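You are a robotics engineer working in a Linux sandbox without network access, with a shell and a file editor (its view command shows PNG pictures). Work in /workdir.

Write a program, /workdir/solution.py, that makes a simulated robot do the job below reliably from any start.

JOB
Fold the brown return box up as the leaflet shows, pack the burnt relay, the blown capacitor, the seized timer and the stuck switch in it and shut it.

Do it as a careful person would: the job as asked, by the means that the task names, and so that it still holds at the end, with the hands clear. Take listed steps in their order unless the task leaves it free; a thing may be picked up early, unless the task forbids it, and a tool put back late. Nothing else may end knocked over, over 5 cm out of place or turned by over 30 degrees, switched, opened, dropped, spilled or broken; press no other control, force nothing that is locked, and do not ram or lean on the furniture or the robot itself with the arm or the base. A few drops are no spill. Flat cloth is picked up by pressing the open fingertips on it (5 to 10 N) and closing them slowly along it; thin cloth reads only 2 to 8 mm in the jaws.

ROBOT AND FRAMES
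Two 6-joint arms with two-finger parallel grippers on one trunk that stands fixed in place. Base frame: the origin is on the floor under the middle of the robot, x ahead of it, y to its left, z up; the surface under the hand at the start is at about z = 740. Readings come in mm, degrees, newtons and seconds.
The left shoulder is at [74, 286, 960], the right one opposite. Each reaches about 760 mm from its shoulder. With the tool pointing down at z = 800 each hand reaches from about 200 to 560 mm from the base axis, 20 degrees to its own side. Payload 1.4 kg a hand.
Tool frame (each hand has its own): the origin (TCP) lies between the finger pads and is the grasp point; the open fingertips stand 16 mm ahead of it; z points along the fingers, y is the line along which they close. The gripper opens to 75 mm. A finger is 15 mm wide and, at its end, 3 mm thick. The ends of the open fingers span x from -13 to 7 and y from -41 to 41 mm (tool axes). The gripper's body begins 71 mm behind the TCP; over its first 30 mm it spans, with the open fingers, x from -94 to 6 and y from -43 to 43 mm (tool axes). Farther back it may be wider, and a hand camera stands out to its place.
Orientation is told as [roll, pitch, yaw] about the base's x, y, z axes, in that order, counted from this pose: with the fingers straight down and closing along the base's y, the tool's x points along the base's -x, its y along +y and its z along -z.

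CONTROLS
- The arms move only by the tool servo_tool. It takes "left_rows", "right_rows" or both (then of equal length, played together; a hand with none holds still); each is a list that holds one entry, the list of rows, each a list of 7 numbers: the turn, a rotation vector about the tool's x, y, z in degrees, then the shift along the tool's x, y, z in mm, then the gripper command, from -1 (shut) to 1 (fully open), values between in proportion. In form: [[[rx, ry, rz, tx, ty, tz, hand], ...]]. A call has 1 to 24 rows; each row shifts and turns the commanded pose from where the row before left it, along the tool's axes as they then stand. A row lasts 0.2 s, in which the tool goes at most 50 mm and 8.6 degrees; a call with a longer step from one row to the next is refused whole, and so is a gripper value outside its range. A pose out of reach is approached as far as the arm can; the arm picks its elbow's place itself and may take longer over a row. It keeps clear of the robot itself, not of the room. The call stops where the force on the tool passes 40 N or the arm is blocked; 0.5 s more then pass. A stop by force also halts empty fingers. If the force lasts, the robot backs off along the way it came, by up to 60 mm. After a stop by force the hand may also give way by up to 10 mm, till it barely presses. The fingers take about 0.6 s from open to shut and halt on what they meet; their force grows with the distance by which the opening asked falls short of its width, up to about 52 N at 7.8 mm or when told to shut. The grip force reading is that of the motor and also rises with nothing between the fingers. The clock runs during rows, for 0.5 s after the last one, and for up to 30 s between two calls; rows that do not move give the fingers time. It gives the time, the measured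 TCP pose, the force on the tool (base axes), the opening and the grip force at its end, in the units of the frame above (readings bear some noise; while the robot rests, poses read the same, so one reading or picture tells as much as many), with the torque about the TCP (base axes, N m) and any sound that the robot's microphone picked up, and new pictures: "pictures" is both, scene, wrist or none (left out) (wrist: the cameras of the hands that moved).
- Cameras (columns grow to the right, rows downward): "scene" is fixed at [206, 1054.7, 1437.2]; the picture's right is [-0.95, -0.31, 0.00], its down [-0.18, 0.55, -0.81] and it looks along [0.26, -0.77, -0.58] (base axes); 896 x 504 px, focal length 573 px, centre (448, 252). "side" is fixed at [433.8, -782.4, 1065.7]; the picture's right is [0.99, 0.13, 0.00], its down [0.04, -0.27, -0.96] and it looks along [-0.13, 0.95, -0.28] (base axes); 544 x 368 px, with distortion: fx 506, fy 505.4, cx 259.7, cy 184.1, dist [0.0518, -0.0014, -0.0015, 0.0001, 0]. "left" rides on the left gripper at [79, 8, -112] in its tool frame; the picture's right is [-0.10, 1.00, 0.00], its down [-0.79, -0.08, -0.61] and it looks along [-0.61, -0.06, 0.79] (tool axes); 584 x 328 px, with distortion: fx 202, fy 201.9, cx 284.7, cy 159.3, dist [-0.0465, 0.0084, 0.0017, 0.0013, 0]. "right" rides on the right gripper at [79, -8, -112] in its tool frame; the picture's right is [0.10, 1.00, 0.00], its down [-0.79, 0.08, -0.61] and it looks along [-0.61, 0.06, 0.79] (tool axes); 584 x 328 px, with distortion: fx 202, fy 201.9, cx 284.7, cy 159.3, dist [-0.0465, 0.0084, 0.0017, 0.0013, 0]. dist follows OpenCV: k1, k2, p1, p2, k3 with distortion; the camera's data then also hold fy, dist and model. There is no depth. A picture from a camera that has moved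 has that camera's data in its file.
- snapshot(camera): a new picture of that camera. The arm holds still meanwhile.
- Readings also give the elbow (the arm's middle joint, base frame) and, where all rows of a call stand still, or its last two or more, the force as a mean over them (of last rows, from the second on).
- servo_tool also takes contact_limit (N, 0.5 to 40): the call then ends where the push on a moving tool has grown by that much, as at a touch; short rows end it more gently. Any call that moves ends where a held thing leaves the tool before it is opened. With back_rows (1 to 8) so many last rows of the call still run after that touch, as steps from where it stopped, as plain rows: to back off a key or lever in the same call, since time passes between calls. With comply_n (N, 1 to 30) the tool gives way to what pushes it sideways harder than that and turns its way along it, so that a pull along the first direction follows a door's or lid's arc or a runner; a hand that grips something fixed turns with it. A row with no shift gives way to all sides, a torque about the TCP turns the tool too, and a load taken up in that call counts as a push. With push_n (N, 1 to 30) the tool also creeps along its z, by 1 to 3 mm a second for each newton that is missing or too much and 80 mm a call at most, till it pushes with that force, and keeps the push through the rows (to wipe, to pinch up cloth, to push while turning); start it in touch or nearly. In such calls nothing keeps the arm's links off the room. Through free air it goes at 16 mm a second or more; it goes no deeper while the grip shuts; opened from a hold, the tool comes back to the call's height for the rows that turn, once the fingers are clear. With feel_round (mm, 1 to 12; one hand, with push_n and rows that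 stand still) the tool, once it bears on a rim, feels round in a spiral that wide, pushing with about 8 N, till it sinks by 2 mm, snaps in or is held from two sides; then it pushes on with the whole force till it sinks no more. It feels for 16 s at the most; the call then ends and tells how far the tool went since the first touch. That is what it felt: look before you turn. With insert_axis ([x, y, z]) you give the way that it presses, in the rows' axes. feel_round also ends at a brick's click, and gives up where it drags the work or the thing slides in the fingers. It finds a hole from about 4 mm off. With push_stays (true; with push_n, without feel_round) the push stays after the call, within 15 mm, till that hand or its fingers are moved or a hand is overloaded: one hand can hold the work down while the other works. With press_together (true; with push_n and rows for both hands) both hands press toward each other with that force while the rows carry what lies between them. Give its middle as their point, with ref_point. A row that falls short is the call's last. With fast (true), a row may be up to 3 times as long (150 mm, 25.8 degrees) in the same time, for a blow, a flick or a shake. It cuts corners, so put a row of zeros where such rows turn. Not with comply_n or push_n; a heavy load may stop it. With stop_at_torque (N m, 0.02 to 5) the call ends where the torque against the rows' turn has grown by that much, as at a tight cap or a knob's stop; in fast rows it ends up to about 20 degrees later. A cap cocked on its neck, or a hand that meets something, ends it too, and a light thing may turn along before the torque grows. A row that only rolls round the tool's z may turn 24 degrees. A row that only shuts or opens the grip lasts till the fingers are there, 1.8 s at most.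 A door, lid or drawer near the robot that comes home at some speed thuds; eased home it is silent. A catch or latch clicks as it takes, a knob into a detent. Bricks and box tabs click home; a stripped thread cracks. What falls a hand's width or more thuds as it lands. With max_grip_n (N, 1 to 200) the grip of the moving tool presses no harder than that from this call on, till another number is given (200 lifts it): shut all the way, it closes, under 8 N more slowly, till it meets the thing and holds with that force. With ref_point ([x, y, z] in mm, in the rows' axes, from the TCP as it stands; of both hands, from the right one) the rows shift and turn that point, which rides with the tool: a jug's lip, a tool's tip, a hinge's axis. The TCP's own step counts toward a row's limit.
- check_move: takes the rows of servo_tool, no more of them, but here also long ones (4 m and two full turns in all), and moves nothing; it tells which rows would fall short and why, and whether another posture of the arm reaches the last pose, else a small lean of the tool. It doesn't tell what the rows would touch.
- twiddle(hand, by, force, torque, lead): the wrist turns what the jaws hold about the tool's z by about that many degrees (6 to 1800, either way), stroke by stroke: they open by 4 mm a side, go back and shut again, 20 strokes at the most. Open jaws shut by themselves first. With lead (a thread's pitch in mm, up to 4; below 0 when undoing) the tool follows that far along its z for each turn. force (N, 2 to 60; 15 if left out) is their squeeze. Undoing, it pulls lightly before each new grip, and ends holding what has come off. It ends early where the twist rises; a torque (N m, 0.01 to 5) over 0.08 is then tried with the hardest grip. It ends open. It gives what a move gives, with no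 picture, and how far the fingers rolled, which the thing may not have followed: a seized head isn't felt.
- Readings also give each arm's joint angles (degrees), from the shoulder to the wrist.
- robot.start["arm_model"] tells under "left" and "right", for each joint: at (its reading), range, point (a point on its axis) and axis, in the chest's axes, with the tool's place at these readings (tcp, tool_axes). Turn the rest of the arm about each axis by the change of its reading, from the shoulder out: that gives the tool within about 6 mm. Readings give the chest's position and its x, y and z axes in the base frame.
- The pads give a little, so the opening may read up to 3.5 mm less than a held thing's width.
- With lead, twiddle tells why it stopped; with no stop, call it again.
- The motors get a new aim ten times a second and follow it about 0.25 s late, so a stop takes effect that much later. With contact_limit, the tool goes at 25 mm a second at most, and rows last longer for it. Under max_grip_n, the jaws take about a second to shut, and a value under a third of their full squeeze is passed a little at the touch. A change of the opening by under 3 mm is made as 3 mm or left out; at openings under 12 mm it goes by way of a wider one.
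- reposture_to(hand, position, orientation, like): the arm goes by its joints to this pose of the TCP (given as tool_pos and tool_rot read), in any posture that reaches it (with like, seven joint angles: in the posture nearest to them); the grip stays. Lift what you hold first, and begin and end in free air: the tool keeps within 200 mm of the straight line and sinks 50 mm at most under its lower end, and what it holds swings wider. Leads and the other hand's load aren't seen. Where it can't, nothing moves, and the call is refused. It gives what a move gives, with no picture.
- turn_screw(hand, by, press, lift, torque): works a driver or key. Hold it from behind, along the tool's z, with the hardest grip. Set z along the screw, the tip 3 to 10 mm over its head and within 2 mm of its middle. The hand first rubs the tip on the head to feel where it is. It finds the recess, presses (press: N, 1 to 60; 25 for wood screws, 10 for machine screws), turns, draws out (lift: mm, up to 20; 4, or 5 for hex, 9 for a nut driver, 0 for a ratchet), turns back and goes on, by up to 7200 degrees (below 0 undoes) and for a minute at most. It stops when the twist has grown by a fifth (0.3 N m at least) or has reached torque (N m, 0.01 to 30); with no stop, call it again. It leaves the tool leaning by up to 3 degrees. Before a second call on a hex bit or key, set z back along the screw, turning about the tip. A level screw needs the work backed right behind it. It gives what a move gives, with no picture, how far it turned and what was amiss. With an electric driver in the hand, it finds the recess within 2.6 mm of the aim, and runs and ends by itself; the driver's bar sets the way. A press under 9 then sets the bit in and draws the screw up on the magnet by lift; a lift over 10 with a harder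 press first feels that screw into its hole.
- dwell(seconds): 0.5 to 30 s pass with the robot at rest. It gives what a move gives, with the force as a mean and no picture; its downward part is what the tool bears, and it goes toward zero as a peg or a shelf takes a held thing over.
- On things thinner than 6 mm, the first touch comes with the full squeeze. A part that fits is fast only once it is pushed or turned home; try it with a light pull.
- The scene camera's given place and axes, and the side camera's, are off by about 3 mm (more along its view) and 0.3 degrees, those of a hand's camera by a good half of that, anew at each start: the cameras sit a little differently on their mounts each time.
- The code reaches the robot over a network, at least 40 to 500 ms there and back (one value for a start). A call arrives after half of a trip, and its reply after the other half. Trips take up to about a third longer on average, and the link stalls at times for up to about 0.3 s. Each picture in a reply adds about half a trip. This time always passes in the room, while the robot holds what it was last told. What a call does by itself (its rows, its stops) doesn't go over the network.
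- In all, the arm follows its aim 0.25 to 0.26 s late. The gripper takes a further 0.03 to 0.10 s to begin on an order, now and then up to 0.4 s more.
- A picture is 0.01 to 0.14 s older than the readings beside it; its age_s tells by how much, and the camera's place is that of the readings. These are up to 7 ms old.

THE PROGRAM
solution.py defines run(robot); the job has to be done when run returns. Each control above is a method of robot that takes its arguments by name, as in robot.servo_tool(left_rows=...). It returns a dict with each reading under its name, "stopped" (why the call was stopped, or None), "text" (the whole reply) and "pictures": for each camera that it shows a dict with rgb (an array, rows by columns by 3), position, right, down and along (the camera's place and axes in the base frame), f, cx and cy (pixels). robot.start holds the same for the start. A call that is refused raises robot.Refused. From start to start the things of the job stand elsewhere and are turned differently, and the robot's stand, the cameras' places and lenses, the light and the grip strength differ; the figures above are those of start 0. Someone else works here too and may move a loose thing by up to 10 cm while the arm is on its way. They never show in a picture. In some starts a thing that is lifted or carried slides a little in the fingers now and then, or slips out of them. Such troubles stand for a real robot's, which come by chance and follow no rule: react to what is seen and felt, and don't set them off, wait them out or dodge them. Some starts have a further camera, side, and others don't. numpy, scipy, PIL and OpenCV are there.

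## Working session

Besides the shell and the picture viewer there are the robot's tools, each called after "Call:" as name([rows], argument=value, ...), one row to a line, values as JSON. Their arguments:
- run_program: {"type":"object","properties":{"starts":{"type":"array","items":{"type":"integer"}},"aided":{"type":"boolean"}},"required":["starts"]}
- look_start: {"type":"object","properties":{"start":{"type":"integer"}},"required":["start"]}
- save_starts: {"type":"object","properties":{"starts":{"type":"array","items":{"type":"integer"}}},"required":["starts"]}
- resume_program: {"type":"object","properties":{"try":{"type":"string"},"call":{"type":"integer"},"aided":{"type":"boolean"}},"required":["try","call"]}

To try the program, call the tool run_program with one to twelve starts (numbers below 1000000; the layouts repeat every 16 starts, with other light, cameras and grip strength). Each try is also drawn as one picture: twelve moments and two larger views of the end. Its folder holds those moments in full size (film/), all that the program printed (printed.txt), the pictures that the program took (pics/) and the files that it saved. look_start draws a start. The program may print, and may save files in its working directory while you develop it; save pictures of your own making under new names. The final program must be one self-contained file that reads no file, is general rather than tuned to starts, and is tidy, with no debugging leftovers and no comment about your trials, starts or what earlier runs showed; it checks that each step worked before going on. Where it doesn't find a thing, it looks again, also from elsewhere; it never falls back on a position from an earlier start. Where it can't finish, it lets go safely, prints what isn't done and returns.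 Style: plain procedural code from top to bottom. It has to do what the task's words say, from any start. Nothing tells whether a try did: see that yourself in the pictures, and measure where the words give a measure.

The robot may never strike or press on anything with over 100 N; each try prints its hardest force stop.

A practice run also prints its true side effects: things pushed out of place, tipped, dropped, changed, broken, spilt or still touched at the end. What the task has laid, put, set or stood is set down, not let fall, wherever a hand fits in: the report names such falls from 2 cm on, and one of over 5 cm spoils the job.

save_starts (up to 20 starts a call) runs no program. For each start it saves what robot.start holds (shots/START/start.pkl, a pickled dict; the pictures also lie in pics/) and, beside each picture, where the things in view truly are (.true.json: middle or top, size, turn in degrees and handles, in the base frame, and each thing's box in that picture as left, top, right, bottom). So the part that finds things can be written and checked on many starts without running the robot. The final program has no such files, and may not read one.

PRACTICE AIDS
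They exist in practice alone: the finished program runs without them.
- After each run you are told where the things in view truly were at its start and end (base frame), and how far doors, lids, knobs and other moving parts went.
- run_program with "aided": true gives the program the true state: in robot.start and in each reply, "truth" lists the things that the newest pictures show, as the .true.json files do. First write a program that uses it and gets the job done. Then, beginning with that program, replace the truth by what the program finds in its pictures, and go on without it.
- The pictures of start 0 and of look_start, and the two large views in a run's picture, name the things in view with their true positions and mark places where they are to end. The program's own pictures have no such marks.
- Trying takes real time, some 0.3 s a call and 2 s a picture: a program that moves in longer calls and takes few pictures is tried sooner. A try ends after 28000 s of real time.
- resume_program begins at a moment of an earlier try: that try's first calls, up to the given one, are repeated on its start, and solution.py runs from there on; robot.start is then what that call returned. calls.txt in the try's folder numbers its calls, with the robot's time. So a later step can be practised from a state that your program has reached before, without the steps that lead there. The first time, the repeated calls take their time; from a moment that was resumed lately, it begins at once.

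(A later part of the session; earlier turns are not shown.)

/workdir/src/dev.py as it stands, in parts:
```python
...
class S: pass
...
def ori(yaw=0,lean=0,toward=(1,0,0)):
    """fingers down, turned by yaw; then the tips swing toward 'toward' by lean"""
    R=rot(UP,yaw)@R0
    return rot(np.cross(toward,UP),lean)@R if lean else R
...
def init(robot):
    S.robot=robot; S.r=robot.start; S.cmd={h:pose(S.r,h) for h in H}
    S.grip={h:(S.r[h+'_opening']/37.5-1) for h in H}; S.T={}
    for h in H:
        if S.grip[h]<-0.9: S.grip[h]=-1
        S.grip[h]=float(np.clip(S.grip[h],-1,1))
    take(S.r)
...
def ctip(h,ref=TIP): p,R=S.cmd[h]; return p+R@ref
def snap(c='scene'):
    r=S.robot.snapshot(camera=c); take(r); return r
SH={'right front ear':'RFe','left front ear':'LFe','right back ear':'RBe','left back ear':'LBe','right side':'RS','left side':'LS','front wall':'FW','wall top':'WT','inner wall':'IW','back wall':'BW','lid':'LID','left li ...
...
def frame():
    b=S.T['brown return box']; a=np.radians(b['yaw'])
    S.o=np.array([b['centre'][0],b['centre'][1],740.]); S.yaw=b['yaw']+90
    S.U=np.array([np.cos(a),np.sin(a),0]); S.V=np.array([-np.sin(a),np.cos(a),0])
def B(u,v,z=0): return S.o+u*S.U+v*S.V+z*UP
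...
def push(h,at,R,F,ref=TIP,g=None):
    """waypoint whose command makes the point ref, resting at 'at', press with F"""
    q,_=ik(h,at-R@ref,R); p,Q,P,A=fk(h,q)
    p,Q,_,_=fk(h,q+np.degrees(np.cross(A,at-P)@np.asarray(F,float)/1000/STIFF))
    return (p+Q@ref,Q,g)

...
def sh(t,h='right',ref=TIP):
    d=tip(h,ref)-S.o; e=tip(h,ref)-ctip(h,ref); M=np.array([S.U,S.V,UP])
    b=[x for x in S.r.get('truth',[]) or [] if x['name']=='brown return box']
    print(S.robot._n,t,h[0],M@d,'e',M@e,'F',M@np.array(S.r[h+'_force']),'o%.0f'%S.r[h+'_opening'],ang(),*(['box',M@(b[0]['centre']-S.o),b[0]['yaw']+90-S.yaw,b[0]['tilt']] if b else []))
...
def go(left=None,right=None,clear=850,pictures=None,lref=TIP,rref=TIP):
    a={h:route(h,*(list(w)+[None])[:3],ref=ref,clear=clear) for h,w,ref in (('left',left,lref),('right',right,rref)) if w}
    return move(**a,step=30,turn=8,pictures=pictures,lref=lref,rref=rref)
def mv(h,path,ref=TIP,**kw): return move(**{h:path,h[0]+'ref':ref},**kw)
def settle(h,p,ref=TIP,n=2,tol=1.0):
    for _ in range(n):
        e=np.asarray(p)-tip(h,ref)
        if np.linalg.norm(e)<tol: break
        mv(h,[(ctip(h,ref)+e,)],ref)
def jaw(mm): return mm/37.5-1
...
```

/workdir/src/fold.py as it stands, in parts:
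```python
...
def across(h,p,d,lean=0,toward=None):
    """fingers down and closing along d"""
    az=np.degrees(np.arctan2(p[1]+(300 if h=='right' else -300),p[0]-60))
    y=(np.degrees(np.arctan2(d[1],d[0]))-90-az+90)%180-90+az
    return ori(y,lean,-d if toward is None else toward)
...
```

```bash
cd /workdir; ls; ls runs src; cat src/dev.py
```

```text
cam.py
gview.py
kin.py
mont.py
pics
runs
shots
solution.py
src
start0
v
runs:
002_start0
003_start4
004_start4
005_start4
006_start4
007_start4
008_start4
009_start4
010_start4
011_start8
012_start8
013_start8
014_start8
015_start8
016_start8
017_start8
018_start8
019_start8
020_start8
021_start8
022_start8

src:
dev.py
e1.py
e2.py
e3.py
e4.py
e5.py
e6.py
fold.py
import numpy as np, pickle, time, cv2
from scipy.spatial.transform import Rotation as Rot
np.set_printoptions(precision=1,suppress=True,linewidth=200)
R0=np.diag([-1.,1,-1]); UP=np.array([0,0,1.])
H=('left','right')
class S: pass
LOG=[]
def pose(r,h): return np.array(r[h+'_tool_pos'],float), Rot.from_euler('xyz',r[h+'_tool_rot'],degrees=True).as_matrix()@R0
def unit(v): v=np.asarray(v,float); return v/np.linalg.norm(v)
def rot(ax,deg): return Rot.from_rotvec(unit(ax)*np.radians(deg)).as_matrix()
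def ori(yaw=0,lean=0,toward=(1,0,0)):
    """fingers down, turned by yaw; then the tips swing toward 'toward' by lean"""
    R=rot(UP,yaw)@R0
    return rot(np.cross(toward,UP),lean)@R if lean else R
TIP=np.array([0,0,16.])
def init(robot):
    S.robot=robot; S.r=robot.start; S.cmd={h:pose(S.r,h) for h in H}
    S.grip={h:(S.r[h+'_opening']/37.5-1) for h in H}; S.T={}
    for h in H:
        if S.grip[h]<-0.9: S.grip[h]=-1
        S.grip[h]=float(np.clip(S.grip[h],-1,1))
    take(S.r)
def take(r):
    if 'left_tool_pos' in r: S.r=r
    for t in r.get('truth',[]) or []: S.T[t['name'].replace('brown return box ','')]=t
def rows_for(h,path,ref,step,turn):
    p,R=S.cmd[h]; g=S.grip[h]; out=[]
    for w in path:
        q,Q=np.asarray(w[0],float),(R if len(w)<2 or w[1] is None else w[1]); g1=g if len(w)<3 or w[2] is None else w[2]
        a=p+R@ref; rv=Rot.from_matrix(R.T@Q).as_rotvec()
        n=w[3] if len(w)>3 else max(1,int(np.ceil(max(np.linalg.norm(q-a)/step,np.degrees(np.linalg.norm(rv))/turn))))
        for k in range(1,n+1):
            Rk=R@Rot.from_rotvec(rv*k/n).as_matrix(); out.append((a+(q-a)*k/n-Rk@ref,Rk,g+(g1-g)*k/n))
        p,R,g=out[-1]
    return out
def move(left=None,right=None,step=25,turn=6,lref=TIP,rref=TIP,pictures=None,sync=False,**kw):
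    P={h:rows_for(h,w,np.asarray(ref,float),step,turn) for h,w,ref in (('left',left,lref),('right',right,rref)) if w}
    n=max(len(v) for v in P.values())
    for h in P: P[h]+= [P[h][-1]]*(n-len(P[h]))
    for i in range(0,n,24):
        a={}
        for h in P:
            p,R=S.cmd[h]; rows=[]
            for q,Q,g in P[h][i:i+24]:
                rows.append([*np.degrees(Rot.from_matrix(R.T@Q).as_rotvec()).tolist(),*(R.T@(q-p)).tolist(),float(np.clip(g,-1,1))]); p,R=q,Q
            S.cmd[h]=(p,R); S.grip[h]=g; a[h+'_rows']=[rows]
        if pictures and i+24>=n: a['pictures']=pictures
        r=S.robot.servo_tool(**a,**kw); take(r)
        extra=[l for l in r['text'].split('\n') if not l.startswith(('left_','right_','time_s','chest','left joints','right joints'))]
        if extra: print('   !',r['time_s'],extra)
        for h in P:
            if r['stopped'] or h+' hand out of reach' in r['text']: S.cmd[h]=pose(r,h)
        if r['stopped']: break
    return r
def tip(h,ref=TIP): p,R=pose(S.r,h); return p+R@ref
def ctip(h,ref=TIP): p,R=S.cmd[h]; return p+R@ref
def snap(c='scene'):
    r=S.robot.snapshot(camera=c); take(r); return r
SH={'right front ear':'RFe','left front ear':'LFe','right back ear':'RBe','left back ear':'LBe','right side':'RS','left side':'LS','front wall':'FW','wall top':'WT','inner wall':'IW','back wall':'BW','lid':'LID','left lid wing':'LW','right lid wing':'RW','lid flap':'FL'}
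def show(tag,r=None):
    r=r or S.r
    T={t['name'].replace('brown return box ',''):t for t in r.get('truth',[]) or []}
    s=' '.join(f"{v}={T[k]['now']:.0f}" for k,v in SH.items() if k in T and abs(T[k]['now'])>0.5)
    b=T.get('brown return box')
    if b: s+=' box %s %.0f t%s'%([int(x) for x in b['centre']],b['yaw'],b['tilt'])
    print(f"{S.robot._n if hasattr(S.robot,'_n') else ''} {tag} t={S.r['time_s']}",*[f"{h[0].upper()}{tip(h)} e{tip(h)-ctip(h)} F{np.array(S.r[h+'_force'])} o{S.r[h+'_opening']:.0f}" for h in H],'|',s)
def frame():
    b=S.T['brown return box']; a=np.radians(b['yaw'])
    S.o=np.array([b['centre'][0],b['centre'][1],740.]); S.yaw=b['yaw']+90
    S.U=np.array([np.cos(a),np.sin(a),0]); S.V=np.array([-np.sin(a),np.cos(a),0])
def B(u,v,z=0): return S.o+u*S.U+v*S.V+z*UP
STIFF=np.array([80,80,80,10,10,10.])
LIM=np.array([[-148,173],[-88,118],[2,175],[-88,88],[2,178],[-118,118.]])
Q0=np.array([0,0,90,90,90,0.])
def fk(h,q):
    s=1 if h=='right' else -1
    pt=np.array([[60,-300*s,919],[80,-300*s,960],[80,-300*s,960+264],[325,-300*s,960+264+60],[365,-300*s,1284-74],[325,-300*s,1284-109.3]],float)
    ax=np.array([[0,0,s],[0,1,0],[0,1,0],[0,1,0],[-s,0,0],[0,0,-s]],float)
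    Q=Rot.from_rotvec(ax*np.radians(q-Q0)[:,None]).as_matrix(); R=np.eye(3); t=np.zeros(3); P=[]; A=[]
    for k in range(6):
        P.append(R@pt[k]+t); A.append(R@ax[k]); t=t+R@(pt[k]-Q[k]@pt[k]); R=R@Q[k]
    return R@np.array([325-44.2,-300*s,1284-240.3])+t,R@R0,np.array(P),np.array(A)
def joints(h): return np.array(S.r[h+'_joint angles'])[[0,1,3,4,5,6]]
def ik(h,p,R,q=None):
    q=np.array(joints(h) if q is None else q,float)
    for _ in range(60):
        a,Q,P,A=fk(h,q); e=np.r_[p-a,200*Rot.from_matrix(R@Q.T).as_rotvec()]
        if np.linalg.norm(e)<0.02: break
        J=np.vstack([np.cross(A,a-P).T,200*A.T]); d=np.degrees(np.linalg.solve(J.T@J+50*np.eye(6),J.T@e))
        q=np.clip(q+d*min(1,20/np.abs(d).max()),LIM[:,0],LIM[:,1])
    return q,np.linalg.norm(e)
def push(h,at,R,F,ref=TIP,g=None):
    """waypoint whose command makes the point ref, resting at 'at', press with F"""
    q,_=ik(h,at-R@ref,R); p,Q,P,A=fk(h,q)
    p,Q,_,_=fk(h,q+np.degrees(np.cross(A,at-P)@np.asarray(F,float)/1000/STIFF))
    return (p+Q@ref,Q,g)

def ang(*names):
    T={SH.get(t['name'][17:]):t for t in S.r.get('truth',[]) or []}
    return ' '.join('%s=%.0f'%(n,T[n]['now']) for n in SH.values() if n in T and (n in names or abs(T[n]['now'])>1.5))
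def sh(t,h='right',ref=TIP):
    d=tip(h,ref)-S.o; e=tip(h,ref)-ctip(h,ref); M=np.array([S.U,S.V,UP])
    b=[x for x in S.r.get('truth',[]) or [] if x['name']=='brown return box']
    print(S.robot._n,t,h[0],M@d,'e',M@e,'F',M@np.array(S.r[h+'_force']),'o%.0f'%S.r[h+'_opening'],ang(),*(['box',M@(b[0]['centre']-S.o),b[0]['yaw']+90-S.yaw,b[0]['tilt']] if b else []))
def cs(a): return np.cos(np.radians(a)),np.sin(np.radians(a))

def yaw_of(R): return np.degrees(np.arctan2(-R[1,0],-R[0,0]))
def solve(h,p,R,ref=TIP):
    """joint angles for a pose, seeded from the plain posture that faces it"""
    s=1 if h=='right' else -1
    az=np.degrees(np.arctan2(p[1]+300*s,p[0]-60))
    best=None
    for j6 in (0,80,-80):
        q,e=ik(h,p-R@ref,R,[az*s,20,90,70,90,j6])
        if best is None or e<best[1]-0.05: best=(q,e)
        if e<0.1: break
    return best
def route(h,p,R,g=None,ref=TIP,clear=850):
    """waypoints up, over by the joints, and down to p"""
    p0,Q0_=S.cmd[h]; a=p0+Q0_@ref; p=np.asarray(p,float)
    a1=a+UP*max(0,clear-a[2]); b1=p+UP*max(0,clear-p[2])
    qa,ea=ik(h,a1-Q0_@ref,Q0_); qb,eb=solve(h,b1,R,ref)
    if eb>1: print('   route: out of reach',h,b1,eb)
    out=[(a1,Q0_)] if a1[2]>a[2]+1 else []
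    n=int(np.abs(qb-qa).max()/12)+1
    for k in range(1,n):
        t,Q,_,_=fk(h,qa+(qb-qa)*k/n); t=t+Q@ref; t[2]=max(t[2],min(a1[2],b1[2])); out.append((t,Q,None))
    out.append((b1,R,g))
    if b1[2]>p[2]+1: out.append((p,R,g))
    return out
def go(left=None,right=None,clear=850,pictures=None,lref=TIP,rref=TIP):
    a={h:route(h,*(list(w)+[None])[:3],ref=ref,clear=clear) for h,w,ref in (('left',left,lref),('right',right,rref)) if w}
    return move(**a,step=30,turn=8,pictures=pictures,lref=lref,rref=rref)
def mv(h,path,ref=TIP,**kw): return move(**{h:path,h[0]+'ref':ref},**kw)
def settle(h,p,ref=TIP,n=2,tol=1.0):
    for _ in range(n):
        e=np.asarray(p)-tip(h,ref)
        if np.linalg.norm(e)<tol: break
        mv(h,[(ctip(h,ref)+e,)],ref)
def jaw(mm): return mm/37.5-1
HOME={'left':np.array([300,330,950.]),'right':np.array([300,-330,950.])}
NAMES=('burnt relay','blown capacitor','seized timer','stuck switch')
def gap(h,side,opening): return np.array([0,side*opening/2,16.])
```

```bash
cd /workdir; cat src/fold.py; cat src/e5.py; cat src/e6.py
```

```text
def other(h): return 'left' if h=='right' else 'right'
class Hinge:
    """crease through the point c; 'out' points along the flat panel, 'up' is where it folds to"""
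    def __init__(s,c,out,up=UP): s.c,s.out,s.up=np.asarray(c,float),unit(out),unit(up)
    def rad(s,a): return s.out*cs(a)[0]+s.up*cs(a)[1]
    def tan(s,a): return s.rad(a+90)
    def at(s,a,r): return s.c+r*s.rad(a)
    def polar(s,p): d=p-s.c; return np.degrees(np.arctan2(d@s.up,d@s.out)),np.hypot(d@s.up,d@s.out)
def across(h,p,d,lean=0,toward=None):
    """fingers down and closing along d"""
    az=np.degrees(np.arctan2(p[1]+(300 if h=='right' else -300),p[0]-60))
    y=(np.degrees(np.arctan2(d[1],d[0]))-90-az+90)%180-90+az
    return ori(y,lean,-d if toward is None else toward)
def hold(h,p,toward,F=24,lean=28,side=(0,0,0)):
    R=across(h,p,toward,lean,toward)
    return (p+25*UP,R,-1),[(p,),push(h,p,R,-F*UP+np.asarray(side,float))]
def lift(h,K,L,N=11,T=3.8,top=50,lean=7,name=''):
    R=across(h,K.at(0,L),K.out,lean); ref=gap(h,np.sign(R[:,1]@K.out),75); p=K.at(0,L+10)
    go(**{h:(p+20*UP,R,1),h[0]+'ref':ref},clear=800)
    mv(h,[(p,),push(h,p,R,-3*UP,ref)],ref,step=8); z0=tip(h,ref)[2]; dz=(z0-K.c[2])*UP
    mv(h,[push(h,K.at(0,L+2)+dz,R,-3*K.out-2*UP,ref),push(h,K.at(0,L+2)+dz,R,-N*K.out-2*UP,ref)],ref,step=8,pictures='wrist'); sh('engaged z0=%.1f'%z0,h,ref)
    r=(tip(h,ref)-K.c)@K.out
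    path=[push(h,K.at(a,r)+dz,R,-N*np.interp(a,[0,30,50],[1,1,0.7])*K.rad(a)+T*np.interp(a,[0,8,50],[0.3,1,1.4])*K.tan(a),ref) for a in (0,4,8,14,20,30,40,50) if a<=top]
    mv(h,path,ref,step=8,pictures='wrist'); sh('lifted',h,ref); a,r=K.polar(tip(h,ref)-dz); print('   polar',a,r)
    mv(h,[push(h,K.at(b,L+1)+dz,R,-3*K.rad(b),ref) for b in (a,a*0.6)]+[(K.at(a*0.6,L+20)+dz,R),(K.at(a*0.6,L+20)+30*UP,R,-1)],ref,step=12,pictures='wrist'); sh('rest',h,ref)
    return r>L-5 and a>20
def overfold(h,K,L,M=0.3,a0=15,lean=30):
    R=across(h,K.at(0,L),K.out,lean); dn=K.rad(180+90-lean+14)
    def pt(a): return K.at(a,L+3)+12*dn if a<90-lean+14 else K.at(a+5,L-11)
    def F(a): return M*1000/(L-4)*np.interp(a,[10,90,180],[0.5,0.9,1.3])*K.tan(a)-np.interp(a,[0,30,70],[5,5,0])*K.rad(a)
    p=pt(a0); p[2]=max(p[2],743)
    go(**{h:(p+15*K.out+20*UP,R,-1)},clear=790); mv(h,[(p+15*K.out,),(p,)],step=6)
    mv(h,[push(h,pt(a),R,F(a)) for a in range(a0+5,91,10)],step=8,pictures='wrist'); sh('fold90',h); print('   polar',K.polar(tip(h)))
    mv(h,[push(h,pt(a),R,F(a)) for a in range(100,141,10)],step=8,pictures='wrist'); sh('fold140',h); print('   polar',K.polar(tip(h)))
    mv(h,[push(h,pt(a),R,F(a)) for a in range(150,171,10)],step=8,pictures='wrist'); sh('fold170',h); print('   polar',K.polar(tip(h)))
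    mv(h,[push(h,pt(170),R,-20*UP)],step=6,pictures='both'); sh('press',h)
    mv(h,[(K.at(a,L-8),R) for a in (160,140,120,100,80)]+[(K.at(70,L+30),)],step=10,pictures='wrist'); sh('free',h)
def ear(h,s,f,end=185):
    K=Hinge(B(s*91.5,f*78.3,27),f*S.V,-s*S.U); R=ori(S.yaw,10 if f<0 else 5,S.V)
    go(**{h:(K.at(-70,42),R,-1)},clear=815)
    def w(a): return push(h,K.at(min(a,170)-12,42),R,np.interp(a,[-40,0,90,170,200],[0,1.2,2,3,6])*K.tan(min(a,170)))
    mv(h,[w(a) for a in range(-50,91,20)],step=10,pictures='wrist'); sh('ear90',h); print('   polar',K.polar(tip(h)))
    mv(h,[w(a) for a in (110,130,150,170,end)],step=10,pictures='wrist'); sh('ear170',h); print('   polar',K.polar(tip(h)))
    mv(h,[(K.at(a,42),R) for a in (140,120,100,80,60)]+[(K.at(60,42)+50*UP,)],step=12,pictures='wrist'); sh('free',h)
def carry(h,local,R,o,yaw,via=None):
    """grip a wall at the box point 'local' and slide the box to o, yaw"""
    p=B(*local); go(**{h:(p+35*UP,R,jaw(40))},clear=830); mv(h,[(p,)],step=12); settle(h,p,n=1)
    mv(h,[(ctip(h),None,-1,1)],max_grip_n=20); print('grip',S.r[h+'_opening'],S.r[h+'_finger_force'])
    d=p-S.o; path=[]
    for k in np.linspace(0,1,9)[1:]:
        Q=rot(UP,(yaw-S.yaw)*max(0,(k-0.25)/0.75)); path.append((S.o+(o-S.o)*min(1,k*2)+Q@d+UP,Q@R))
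    mv(h,path,step=12,turn=4); settle(h,path[-1][0],n=1)
    mv(h,[(ctip(h),None,jaw(30),1),(ctip(h)+50*UP,)],pictures='scene')
def ear(h,s,f,a0=-25,end=165,r=38):
    K=Hinge(B(s*91.5,f*78.3,30),f*S.V,-s*S.U)
    mid=across(h,K.at(80,r),K.tan(80)); ax=np.cross(K.out,K.up)
    def R(a): return rot(ax,a-80)@mid
    b=a0
    while solve(h,K.at(a0,r),R(b))[1]>0.5 and b<40: b+=5
    print('start',b,'end',solve(h,K.at(end,r),R(end))[1])
    b+=3
    go(**{h:(K.at(a0,r)+35*UP,R(b),jaw(45))},clear=815); mv(h,[(K.at(a0,r),)],step=12)
    mv(h,[(K.at(b,r),None,-1,3)],max_grip_n=25,pictures='wrist'); sh('grip',h)
    def w(a): return push(h,K.at(a,r),R(a),1.0*K.tan(a))
    mv(h,[w(a) for a in range(b+10,91,15)],step=10,turn=7,pictures='wrist'); sh('ear90',h); print('   polar',K.polar(tip(h)))
    mv(h,[w(a) for a in (105,120,135,150,end)],step=10,turn=7,pictures='wrist'); sh('ear170',h); print('   polar',K.polar(tip(h)))
    mv(h,[(K.at(a,r),R(a)) for a in (140,120,100,85)]+[(K.at(85,r),None,jaw(25),1),(K.at(85,r)+45*UP,)],step=12,turn=8,pictures='wrist'); sh('free',h)
def roll(h,u=0):
    K=Hinge(B(u,-81.7,1.5),-S.V); T=Hinge(B(u,-80,52),-S.V)
    R=across(h,K.c,K.out,30); dn=K.rad(180+74)
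    def pt(a): return K.at(a,106)+12*dn if a<45 else K.at(a,np.interp(a,[45,70],[94,86]))
    mv(h,[push(h,pt(a),R,np.interp(a,[10,90],[1.6,3.3])*K.tan(a)-np.interp(a,[0,30,60],[2,2,0])*K.rad(a)) for a in range(20,91,10)],step=10,pictures='wrist'); sh('up',h)
    def w(a,F): return push(h,T.at(a,38),across(h,K.c,K.out,np.interp(a,[100,170],[30,0])),F*T.tan(a))
    mv(h,[w(105,5),w(120,6),w(135,7)],step=8,pictures='wrist'); sh('135',h)
    mv(h,[w(150,7),w(165,7),w(178,7)],step=8,pictures='both'); sh('180',h)
    R=across(h,K.c,K.out); 
    def c(v,z,op,F): return push(h,B(u,-81.7+v,z),R,F,g=jaw(op))
    mv(h,[c(19,55,46,-7*UP)+(4,)],pictures='wrist'); sh('open',h)
    mv(h,[c(17,40,42,-7*UP)],step=4,pictures='wrist'); sh('down',h)
    mv(h,[c(14,30,32,-6*UP)],step=3,pictures='wrist',max_grip_n=200); sh('down',h)
    mv(h,[c(9,22,22,-5*UP)],step=3,pictures='wrist'); sh('down',h)
    mv(h,[c(5,18,12,-4*UP)],step=3,pictures='wrist'); sh('down',h); print(S.r[h+'_finger_force'])
    mv(h,[c(3,18,5,-4*UP)+(4,)],pictures='wrist'); sh('pinch',h); print(S.r[h+'_finger_force'])
    mv(h,[c(3,20,30,0*UP)+(4,)],pictures='wrist'); sh('let go',h)
    mv(h,[c(3,20,70,0*UP)+(4,),c(3,90,70,0*UP)],pictures='both'); sh('let go',h)
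def roll(h,u=0):
    K=Hinge(B(u,-81.7,1.5),-S.V)
    R=across(h,K.c,K.out,50); dn=K.rad(180+54)
    def pt(a): return K.at(a,106)+12*dn if a<45 else K.at(a,np.interp(a,[45,70],[94,86]))
    mv(h,[push(h,pt(a),R,1.8*K.tan(a)-np.interp(a,[0,30,60],[2,2,0])*K.rad(a)) for a in range(20,71,10)],step=10,pictures='wrist'); sh('up',h)
    def c(v,z,op,tilt,fv,fz):
        """outer fingertip at v, z from the crease"""
        Q=across(h,K.c,K.out,tilt); p=B(u,-81.7+v,z)+op/2*(S.V*cs(tilt)[0]+UP*cs(tilt)[1])
        return push(h,p,Q,fv*S.V+fz*UP,g=jaw(op))
    mv(h,[c(-60,40,56,50,1.5,0)+(4,),c(-36,44,56,50,2,0)],step=8,pictures='wrist'); sh('open',h)
    mv(h,[c(-18,42,56,50,3,-1),c(-3,36,56,50,4,-2)],step=8,pictures='wrist'); sh('backed',h)
    mv(h,[c(-3,36,50,25,4,-4)],step=8,pictures='wrist'); sh('turn',h)
    mv(h,[c(-3,35,44,0,3,-5)],step=8,pictures='wrist'); sh('level',h)
    mv(h,[c(-3,28,44,0,1,-12)],step=4,pictures='wrist',max_grip_n=200); sh('down',h)
    mv(h,[c(-3,20,39,0,0,-15)],step=4,pictures='wrist'); sh('down',h); print(S.r[h+'_finger_force'])
    mv(h,[c(-3,14,31,0,0,-15)],step=4,pictures='wrist'); sh('down',h); print(S.r[h+'_finger_force'])
    mv(h,[c(-3,12,26,0,0,-8)+(3,)],pictures='wrist'); sh('down',h); print(S.r[h+'_finger_force'])
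    for op in (22,18,14,9,3):
        mv(h,[c(-3,12,op,0,0,0)+(3,)],pictures='wrist'); sh('pinch',h); print(S.r[h+'_finger_force'])
    mv(h,[c(-12,20,30,0,0,0)+(4,)],pictures='wrist'); sh('let go',h)
    mv(h,[c(-30,20,66,0,0,0)+(4,),c(-30,90,66,0,0,0)],pictures='both'); sh('let go',h)
def run(robot):
    init(robot); snap(); frame()
    g=B(-91.5,40,26); Rg=across('left',g,S.U)
    K=Hinge(B(0,-81.7,1.5),-S.V); R=across('right',K.c,K.out,50)
    go(left=(g+35*UP,Rg,jaw(40)),right=(K.at(0,130)+15*UP,R,-1),clear=830); mv('left',[(g,)],step=12)
    mv('left',[(g,None,-1,1)],max_grip_n=25); mv('left',[(g+40*UP,)],step=10,pictures='both'); sh('raised','left')
    mv('right',[(K.at(0,130)+3*UP,),(K.at(0,92)+3*UP,)],step=8,pictures='wrist'); sh('under')
    mv('left',[(g,)],step=10); mv('left',[(g,None,jaw(30),1),(g+50*UP,)],pictures='both'); sh('lowered'); frame()
    p=B(0,25,3); R=ori(S.yaw-90,30,-S.V); go(left=(p+25*UP,R,-1),clear=820); mv('left',[(p,),push('left',p,R,-20*UP-3*S.V)],step=10,pictures='both'); sh('held')
    roll('right')
    mv('left',[(p,),(p+70*UP,)],pictures='scene'); sh('done')
def fine(t):
    T={SH.get(x['name'][17:]):x['now'] for x in S.r.get('truth',[])}
    print(t,[T.get(k) for k in ('FW','WT','IW','RFe','LFe')],S.r['right_opening'],S.r['right_finger_force'],[k for k in S.r if 'sound' in k or 'hear' in k])
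def run(robot):
    init(robot); snap(); frame(); h='right'
    R=across(h,S.o,S.V); p=B(30,-78,10)
    go(right=(p+60*UP,R,jaw(35)),clear=830); mv(h,[(p,)],step=10); settle(h,p)
    for op in (14,10,7,4,30):
        mv(h,[(ctip(h),None,jaw(op),1),(ctip(h),None,None,5)],pictures='wrist'); fine('op %d'%op)
    q=B(-55,-76,54); Q=ori(S.yaw-90,42,-S.V)
    go(left=(q+15*UP,Q,-1),clear=830); settle('left',q+15*UP)
    mv('left',[(q,),push('left',q,Q,-15*UP)],step=6,pictures='wrist'); sh('press','left')
    for op in (14,10,7,4,-1,10,30):
        mv(h,[(ctip(h),None,max(-1,jaw(op)),1),(ctip(h),None,None,5)],pictures='wrist'); fine('op %d'%op)
    mv('left',[(q,),(q+30*UP+30*S.V,)]); mv(h,[(p+80*UP,)],pictures='both'); fine('free')
```

```bash
cd /workdir; sed -i "s/x\['now'\] for x in S.r.get('truth',\[\])}/x.get('now') for x in S.r.get('truth',[])}/" src/e6.py; cat src/dev.py src/fold.py src/e6.py > solution.py; cat src/e4.py; cat src/e2.py; ls start0/pics v | head -80
```

```text
def run(robot):
    init(robot); snap(); frame(); R=ori(S.yaw)
    go(left=(B(-160,50,20),R,-1),right=(B(160,50,20),R,-1),clear=800)
    move(left=[(B(-160,50,-10),),(B(-160,50,-10),None,None,2),(B(-120,50,-10),)],right=[(B(160,50,-10),),(B(160,50,-10),None,None,2),(B(120,50,-10),)],step=8); sh('a','left'); sh('a')
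    R=ori(0)
    move(left=[((430+50+12,110,730),R)],right=[((430+50+12,-130,730),R)],step=8); sh('a','left'); sh('a')
    move(left=[((480,160,745),),((400,200,850),)],right=[((480,-160,745),),((400,-200,850),)],step=15,pictures='scene'); sh('a','left'); sh('a')
    for h,s in (('right',1),('left',-1)):
        frame(); print(S.o,S.yaw)
        K=Hinge(B(s*91.5,-20,1.5),s*S.U); o=other(h)
        w,path=hold(o,B(-s*30,10,3),s*S.U,side=4*s*S.U); go(**{o:w},clear=820); mv(o,path,step=10)
        for k in range(3):
            if lift(h,K,49): break
        overfold(h,K,49)
        mv(o,[(B(-s*30,10,10),),(B(-s*30,10,100),)],pictures='scene'); sh('done',o)
def run(robot):
    init(robot)
    go(left=(HOME['left'],ori(0)),pictures='scene')
    spots=[(300,-450),(380,-450),(460,-450),(300,-370)]
    for n,s in zip(NAMES,spots):
        t=S.T[n]; p=np.array([*t['centre'][:2],745.]); az=np.degrees(np.arctan2(p[1]+300,p[0]-60))
        y=(t['yaw']-az+90)%180-90+az
        R=ori(y); go(right=(p+40*UP,R,jaw(t['size'][1]+20)),clear=810); settle('right',p+40*UP)
        mv('right',[(ctip('right')-40*UP,)],step=15); mv('right',[(ctip('right'),None,-1,1)],max_grip_n=15)
        print(n,S.r['right_opening'],S.r['right_finger_force'],tip('right'))
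        q=np.array([*s,746.]); go(right=(q+20*UP,ori(-30)),clear=800); mv('right',[(q,)],step=8)
        mv('right',[(q,None,jaw(t['size'][1]+20),1)]); mv('right',[(q+60*UP,)])
    go(right=(HOME['right'],ori(0)),pictures='scene'); frame()
    R=ori(S.yaw)
    go(left=(B(0,0,20),R,1)); mv('left',[(B(0,0,3),),push('left',B(0,0,3),R,-4*UP)],step=8,pictures='scene',max_grip_n=200); sh('pressed','left')
    mv('left',[push('left',B(0,50,3),R,-4*UP+2*S.V)],step=10,pictures='scene'); sh('slid','left')
    mv('left',[push('left',B(50,50,3),R,-4*UP+2*S.U)],step=10,pictures='scene'); sh('slid','left')
    R=ori(S.yaw+20)
    mv('left',[push('left',B(50,50,3),R,-4*UP)],step=10,turn=3,pictures='scene'); sh('turned','left')
    R=ori(S.yaw)
    mv('left',[push('left',B(50,50,3),R,-1.5*UP)],step=10,turn=3,pictures='scene'); sh('turned','left')
    mv('left',[push('left',B(100,100,3),R,-1.5*UP)],step=10,turn=3,pictures='scene'); sh('slid','left')
    mv('left',[(B(100,100,60),)],pictures='both'); sh('up','left')
start0/pics:
000_left.json
000_left.png
000_right.json
000_right.png
000_scene.json
000_scene.png
000_side.json
000_side.png

v:
a.png
b.png
```

Call:
resume_program(try="021_start8", call=187, aided=true)

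```text
start 8: the program ran to its end; ended at 483 s after 22 calls; force stops 0; side effects: none; picture: runs/023_start8/film.png
truly, at the start (base frame, mm): brown return box middle [312.0, 97.0, 741.0], turned -94.0 degrees; burnt relay middle [457.0, -112.0, 750.0], turned 40.0 degrees; brown return box inside top [314.0, 97.0, 743.0], turned -94.0 degrees; blown capacitor middle [372.0, -146.0, 750.0], turned 150.0 degrees; seized timer middle [378.0, -219.0, 751.0], turned -89.0 degrees; stuck switch middle [259.0, -134.0, 750.0], turned 139.0 degrees; brown return box left side middle [321.0, 213.0, 741.0], turned to 0.0 degrees (shut 90.0, open 0.0); brown return box back wall middle [418.0, 89.0, 741.0], turned to -0.0 degrees (shut 90.0, open 0.0); brown return box front wall middle [206.0, 106.0, 741.0], turned to -0.0 degrees (shut 90.0, open 0.0); brown return box right side middle [303.0, -18.0, 741.0], turned to 0.0 degrees (shut 90.0, open 0.0); brown return box wall top middle [178.0, 108.0, 741.0], turned to -0.0 degrees (shut 90.0, open 0.0); brown return box left back ear middle [426.0, 205.0, 741.0], turned to 0.0 degrees (shut 90.0, open 0.0); brown return box left front ear middle [214.0, 221.0, 741.0], turned to -0.0 degrees (shut 90.0, open 0.0); brown return box inner wall middle [151.0, 110.0, 741.0], turned to -0.0 degrees (shut 90.0, open 0.0); brown return box right back ear middle [409.0, -26.0, 741.0], turned to 0.0 degrees (shut 90.0, open 0.0); brown return box right front ear middle [196.0, -10.0, 741.0], turned to -0.0 degrees (shut 90.0, open 0.0)
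truly, at the end (base frame, mm): brown return box middle [408.0, -118.0, 742.0], turned -14.0 degrees; burnt relay middle [304.0, -444.0, 750.0], turned -35.0 degrees; brown return box inside top [409.0, -116.0, 743.0], turned -14.0 degrees; blown capacitor middle [381.0, -445.0, 750.0], turned 145.0 degrees; seized timer middle [469.0, -452.0, 751.0], turned 148.0 degrees; stuck switch middle [295.0, -361.0, 750.0], turned 153.0 degrees; brown return box wall top middle [390.0, -194.0, 791.0], turned to 79.3 degrees (shut 90.0, open 0.0); brown return box front wall middle [389.0, -197.0, 766.0], turned to 89.5 degrees (shut 90.0, open 0.0); brown return box inner wall middle [390.0, -191.0, 768.0], turned to 99.7 degrees (shut 90.0, open 0.0); brown return box left side middle [320.0, -96.0, 766.0], turned to 90.4 degrees (shut 90.0, open 0.0); brown return box right side middle [497.0, -140.0, 766.0], turned to 90.0 degrees (shut 90.0, open 0.0); brown return box left back ear middle [365.0, -26.0, 766.0], turned to 87.3 degrees (shut 90.0, open 0.0); brown return box right back ear middle [492.0, -50.0, 766.0], turned to 74.2 degrees (shut 90.0, open 0.0); brown return box back wall middle [433.0, -15.0, 742.0], turned to -0.0 degrees (shut 90.0, open 0.0); brown return box lid middle [457.0, 83.0, 741.0], turned to 0.0 degrees (shut 90.0, open 0.0); brown return box left lid wing middle [355.0, 112.0, 742.0], turned to 0.1 degrees (shut 90.0, open 0.0)
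truly, parts that move: brown return box left side turns from 90 (shut) to 0 (open) degrees: 0 at the start, 0 to 90.4 on the way, 90.4 at the end; brown return box back wall turns from 90 (shut) to 0 (open) degrees: -0 at the start, -0.1 to -0 on the way, -0 at the end; brown return box front wall turns from 90 (shut) to 0 (open) degrees: -0 at the start, -0 to 90 on the way, 89.5 at the end; brown return box right side turns from 90 (shut) to 0 (open) degrees: 0 at the start, 0 to 90 on the way, 90 at the end; brown return box wall top turns from 90 (shut) to 0 (open) degrees: -0 at the start, -0 to 79.3 on the way, 79.3 at the end; brown return box left back ear turns from 90 (shut) to 0 (open) degrees: 0 at the start, 0 to 87.5 on the way, 87.3 at the end; brown return box left front ear turns from 90 (shut) to 0 (open) degrees: -0 at the start, -0 to -0 on the way, -0 at the end; brown return box inner wall turns from 90 (shut) to 0 (open) degrees: -0 at the start, -0 to 109.8 on the way, 99.7 at the end
op 14 [89.8, 69.7, 108.1, None, None] 13.9 0.6 []
op 10 [89.9, 71.1, 109.0, None, None] 9.3 3.6 []
op 7 [89.9, 71.4, 108.8, None, None] 8.7 33.6 []
op 4 [90.0, 71.4, 108.8, None, None] 8.4 41.8 []
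op 30 [89.8, 69.8, 108.6, None, None] 29.6 0.1 []
14 press l [-55.8 -73.8  52.7] e [ 30.5 -55.5  85.1] F [-1.7  0.4 15.5] o0 RBe=74 LBe=87 RS=90 LS=90 FW=90 WT=70 IW=108 box [4.8 1.7 2. ] -4.0 0
op 14 [89.8, 69.7, 108.4, None, None] 14.5 0.4 []
op 10 [89.8, 69.6, 108.6, None, None] 10.4 7.3 []
op 7 [90.0, 70.3, 109.8, None, None] 8.7 22.4 []
op 4 [90.0, 70.3, 109.8, None, None] 8.4 41.5 []
op -1 [90.0, 70.3, 109.8, None, None] 8.4 41.0 []
op 10 [90.0, 79.1, 101.4, None, None] 9.0 21.0 []
op 30 [89.7, 79.1, 99.9, None, None] 29.9 0.0 []
   ! 481.6 ['left hand out of reach, approached as far as the arm can: row 4 (row 4: the arm would meet the other arm; short by 8.0 mm and 0.0 degrees)', 'the left forearm leant on something, up to 8 N']
   ! 482.9 ['right hand out of reach, approached as far as the arm can: row 4 (row 4: the arm would meet the other arm; short by 17.0 mm and 0.0 degrees)']
free [89.5, 79.3, 99.7, None, None] 29.9 0.1 []
```

```bash
cd /workdir; ls runs/023_start8/pics; cat runs/023_start8/calls.txt | tail -25 | cut -c1-200; cat mont.py
```

```text
236_right.json
236_right.png
236_scene.json
236_scene.png
237_scene.json
237_scene.png
241_right.json
241_right.png
242_right.json
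242_right.png
243_right.json
243_right.png
244_right.json
244_right.png
245_right.json
245_right.png
250_left.json
250_left.png
251_right.json
251_right.png
252_right.json
252_right.png
253_right.json
253_right.png
254_right.json
254_right.png
255_right.json
255_right.png
256_right.json
256_right.png
257_right.json
257_right.png
259_right.json
259_right.png
259_scene.json
259_scene.png
185 434.6 s servo_tool
186 436.2 s servo_tool
187 437.9 s servo_tool
188 438.1 s snapshot
189 441.8 s servo_tool
190 443.6 s servo_tool
191 444.4 s servo_tool
192 446.4 s servo_tool
193 448.8 s servo_tool
194 450.9 s servo_tool
195 452.7 s servo_tool
196 454.8 s servo_tool
197 459.8 s servo_tool
198 460.6 s servo_tool
199 461.4 s servo_tool
200 466.4 s servo_tool
201 468.5 s servo_tool
202 470.4 s servo_tool
203 472.4 s servo_tool
204 474.3 s servo_tool
205 476.2 s servo_tool
206 478.0 s servo_tool
207 480.1 s servo_tool
208 481.6 s servo_tool
209 482.9 s servo_tool
import sys, cv2, numpy as np
def mont(files, out, cols, scale=1.0, labels=None):
    ims=[cv2.imread(f) if isinstance(f,str) else f for f in files]
    ims=[cv2.resize(i,None,fx=scale,fy=scale,interpolation=cv2.INTER_AREA if scale<1 else cv2.INTER_CUBIC) for i in ims]
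    h=max(i.shape[0] for i in ims); w=max(i.shape[1] for i in ims)
    rows=(len(ims)+cols-1)//cols
    M=np.zeros((rows*h,cols*w,3),np.uint8)
    for k,i in enumerate(ims):
        r,c=divmod(k,cols); M[r*h:r*h+i.shape[0],c*w:c*w+i.shape[1]]=i
        t=labels[k] if labels else (files[k].split('/')[-1] if isinstance(files[k],str) else str(k))
        cv2.putText(M,str(t),(c*w+4,r*h+16),cv2.FONT_HERSHEY_SIMPLEX,0.5,(0,255,255),1,cv2.LINE_AA)
    cv2.imwrite(out,M)
if __name__=='__main__':
    mont(sys.argv[4:],sys.argv[1],int(sys.argv[2]),float(sys.argv[3]))
```

View /workdir/runs/023_start8/film.png

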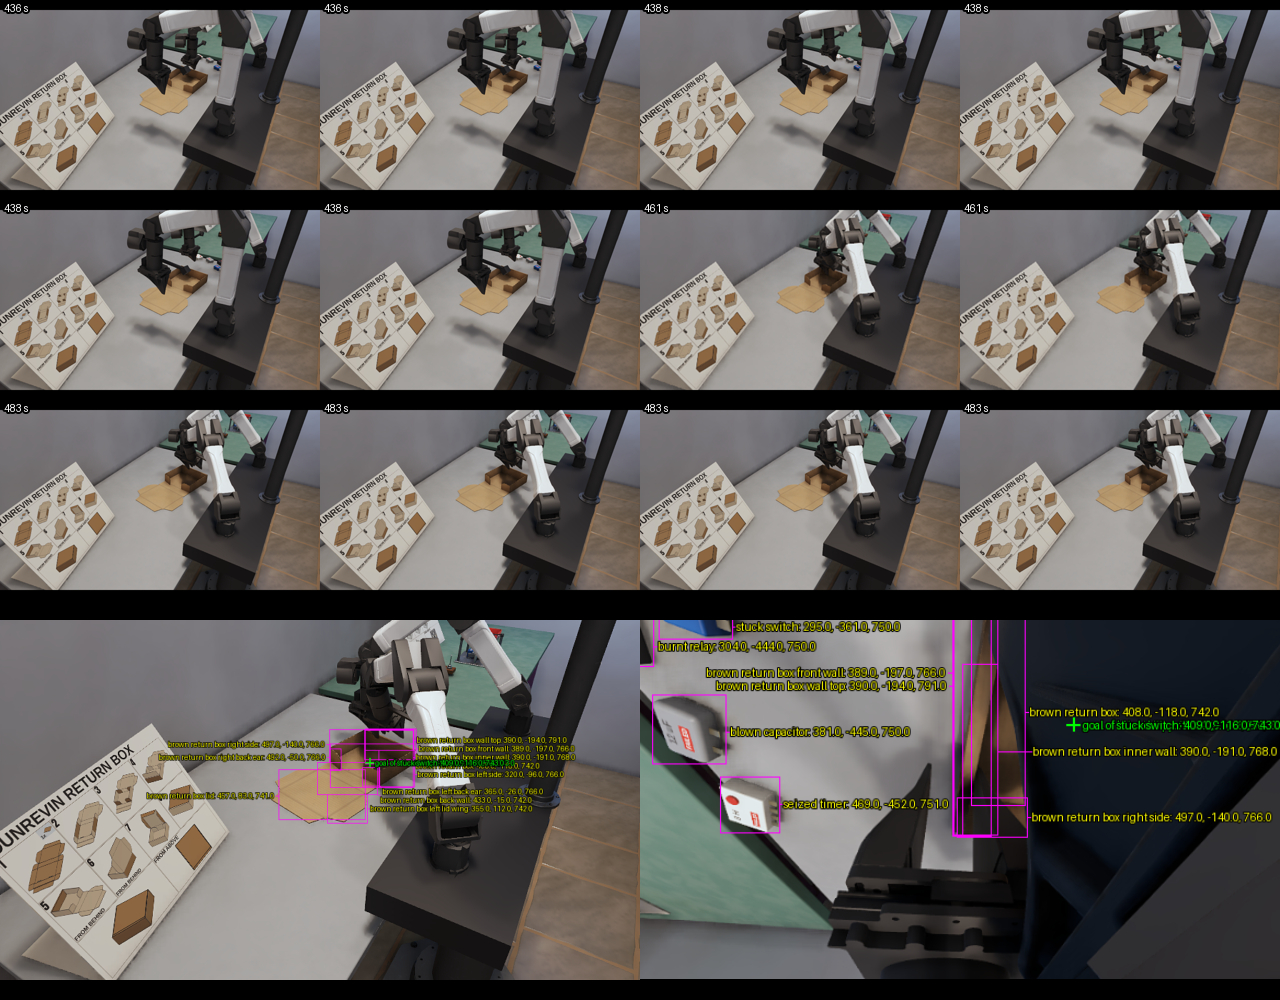

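```bash
cd /workdir; python3 - <<'E'
s=open('src/dev.py').read()
s=s.replace("""        if extra: print('   !',r['time_s'],extra)""","""        extra+=[l for l in r['text'].split('\\n') if l not in extra and any(w in l for w in ('click','sound','heard','thud'))]
        if extra: print('   !',r['time_s'],extra)""")
open('src/dev.py','w').write(s)
E
cat > src/e7.py <<'E'
def fine(t):
    T={SH.get(x['name'][17:]):x.get('now') for x in S.r.get('truth',[])}
    print(S.robot._n,t,[T.get(k) for k in ('FW','WT','IW','RFe','LFe')],S.r['right_opening'],S.r['right_finger_force'])
def run(robot):
    init(robot); print(robot.start['text'][-600:]); snap(); frame(); h='right'
    R=across(h,S.o,S.V); p=B(40,-78,10)
    go(right=(p+60*UP,R,jaw(35)),clear=830); mv(h,[(p,)],step=10); settle(h,p)
    q=B(-60,-75,54); Q=ori(S.yaw-90,45,-S.V)
    go(left=(q+15*UP,Q,-1),clear=830); settle('left',q+15*UP)
    for F in (15,25,33):
        mv('left',[push('left',q,Q,-F*UP)],step=6,pictures='wrist'); sh('press','left')
        for op in (7,14,7,14):
            mv(h,[(ctip(h),None,max(-1,jaw(op)),1),(ctip(h),None,None,3)],pictures='wrist'); fine('op %d'%op)
    mv('left',[(q,),(q+10*UP+60*S.V,)],pictures='both'); mv(h,[(p,None,jaw(40)),(p+60*UP,)],pictures='both'); fine('free')
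    print(S.r['text'])
E
cat src/dev.py src/fold.py src/e7.py > solution.py
```

```text
(no output)
```

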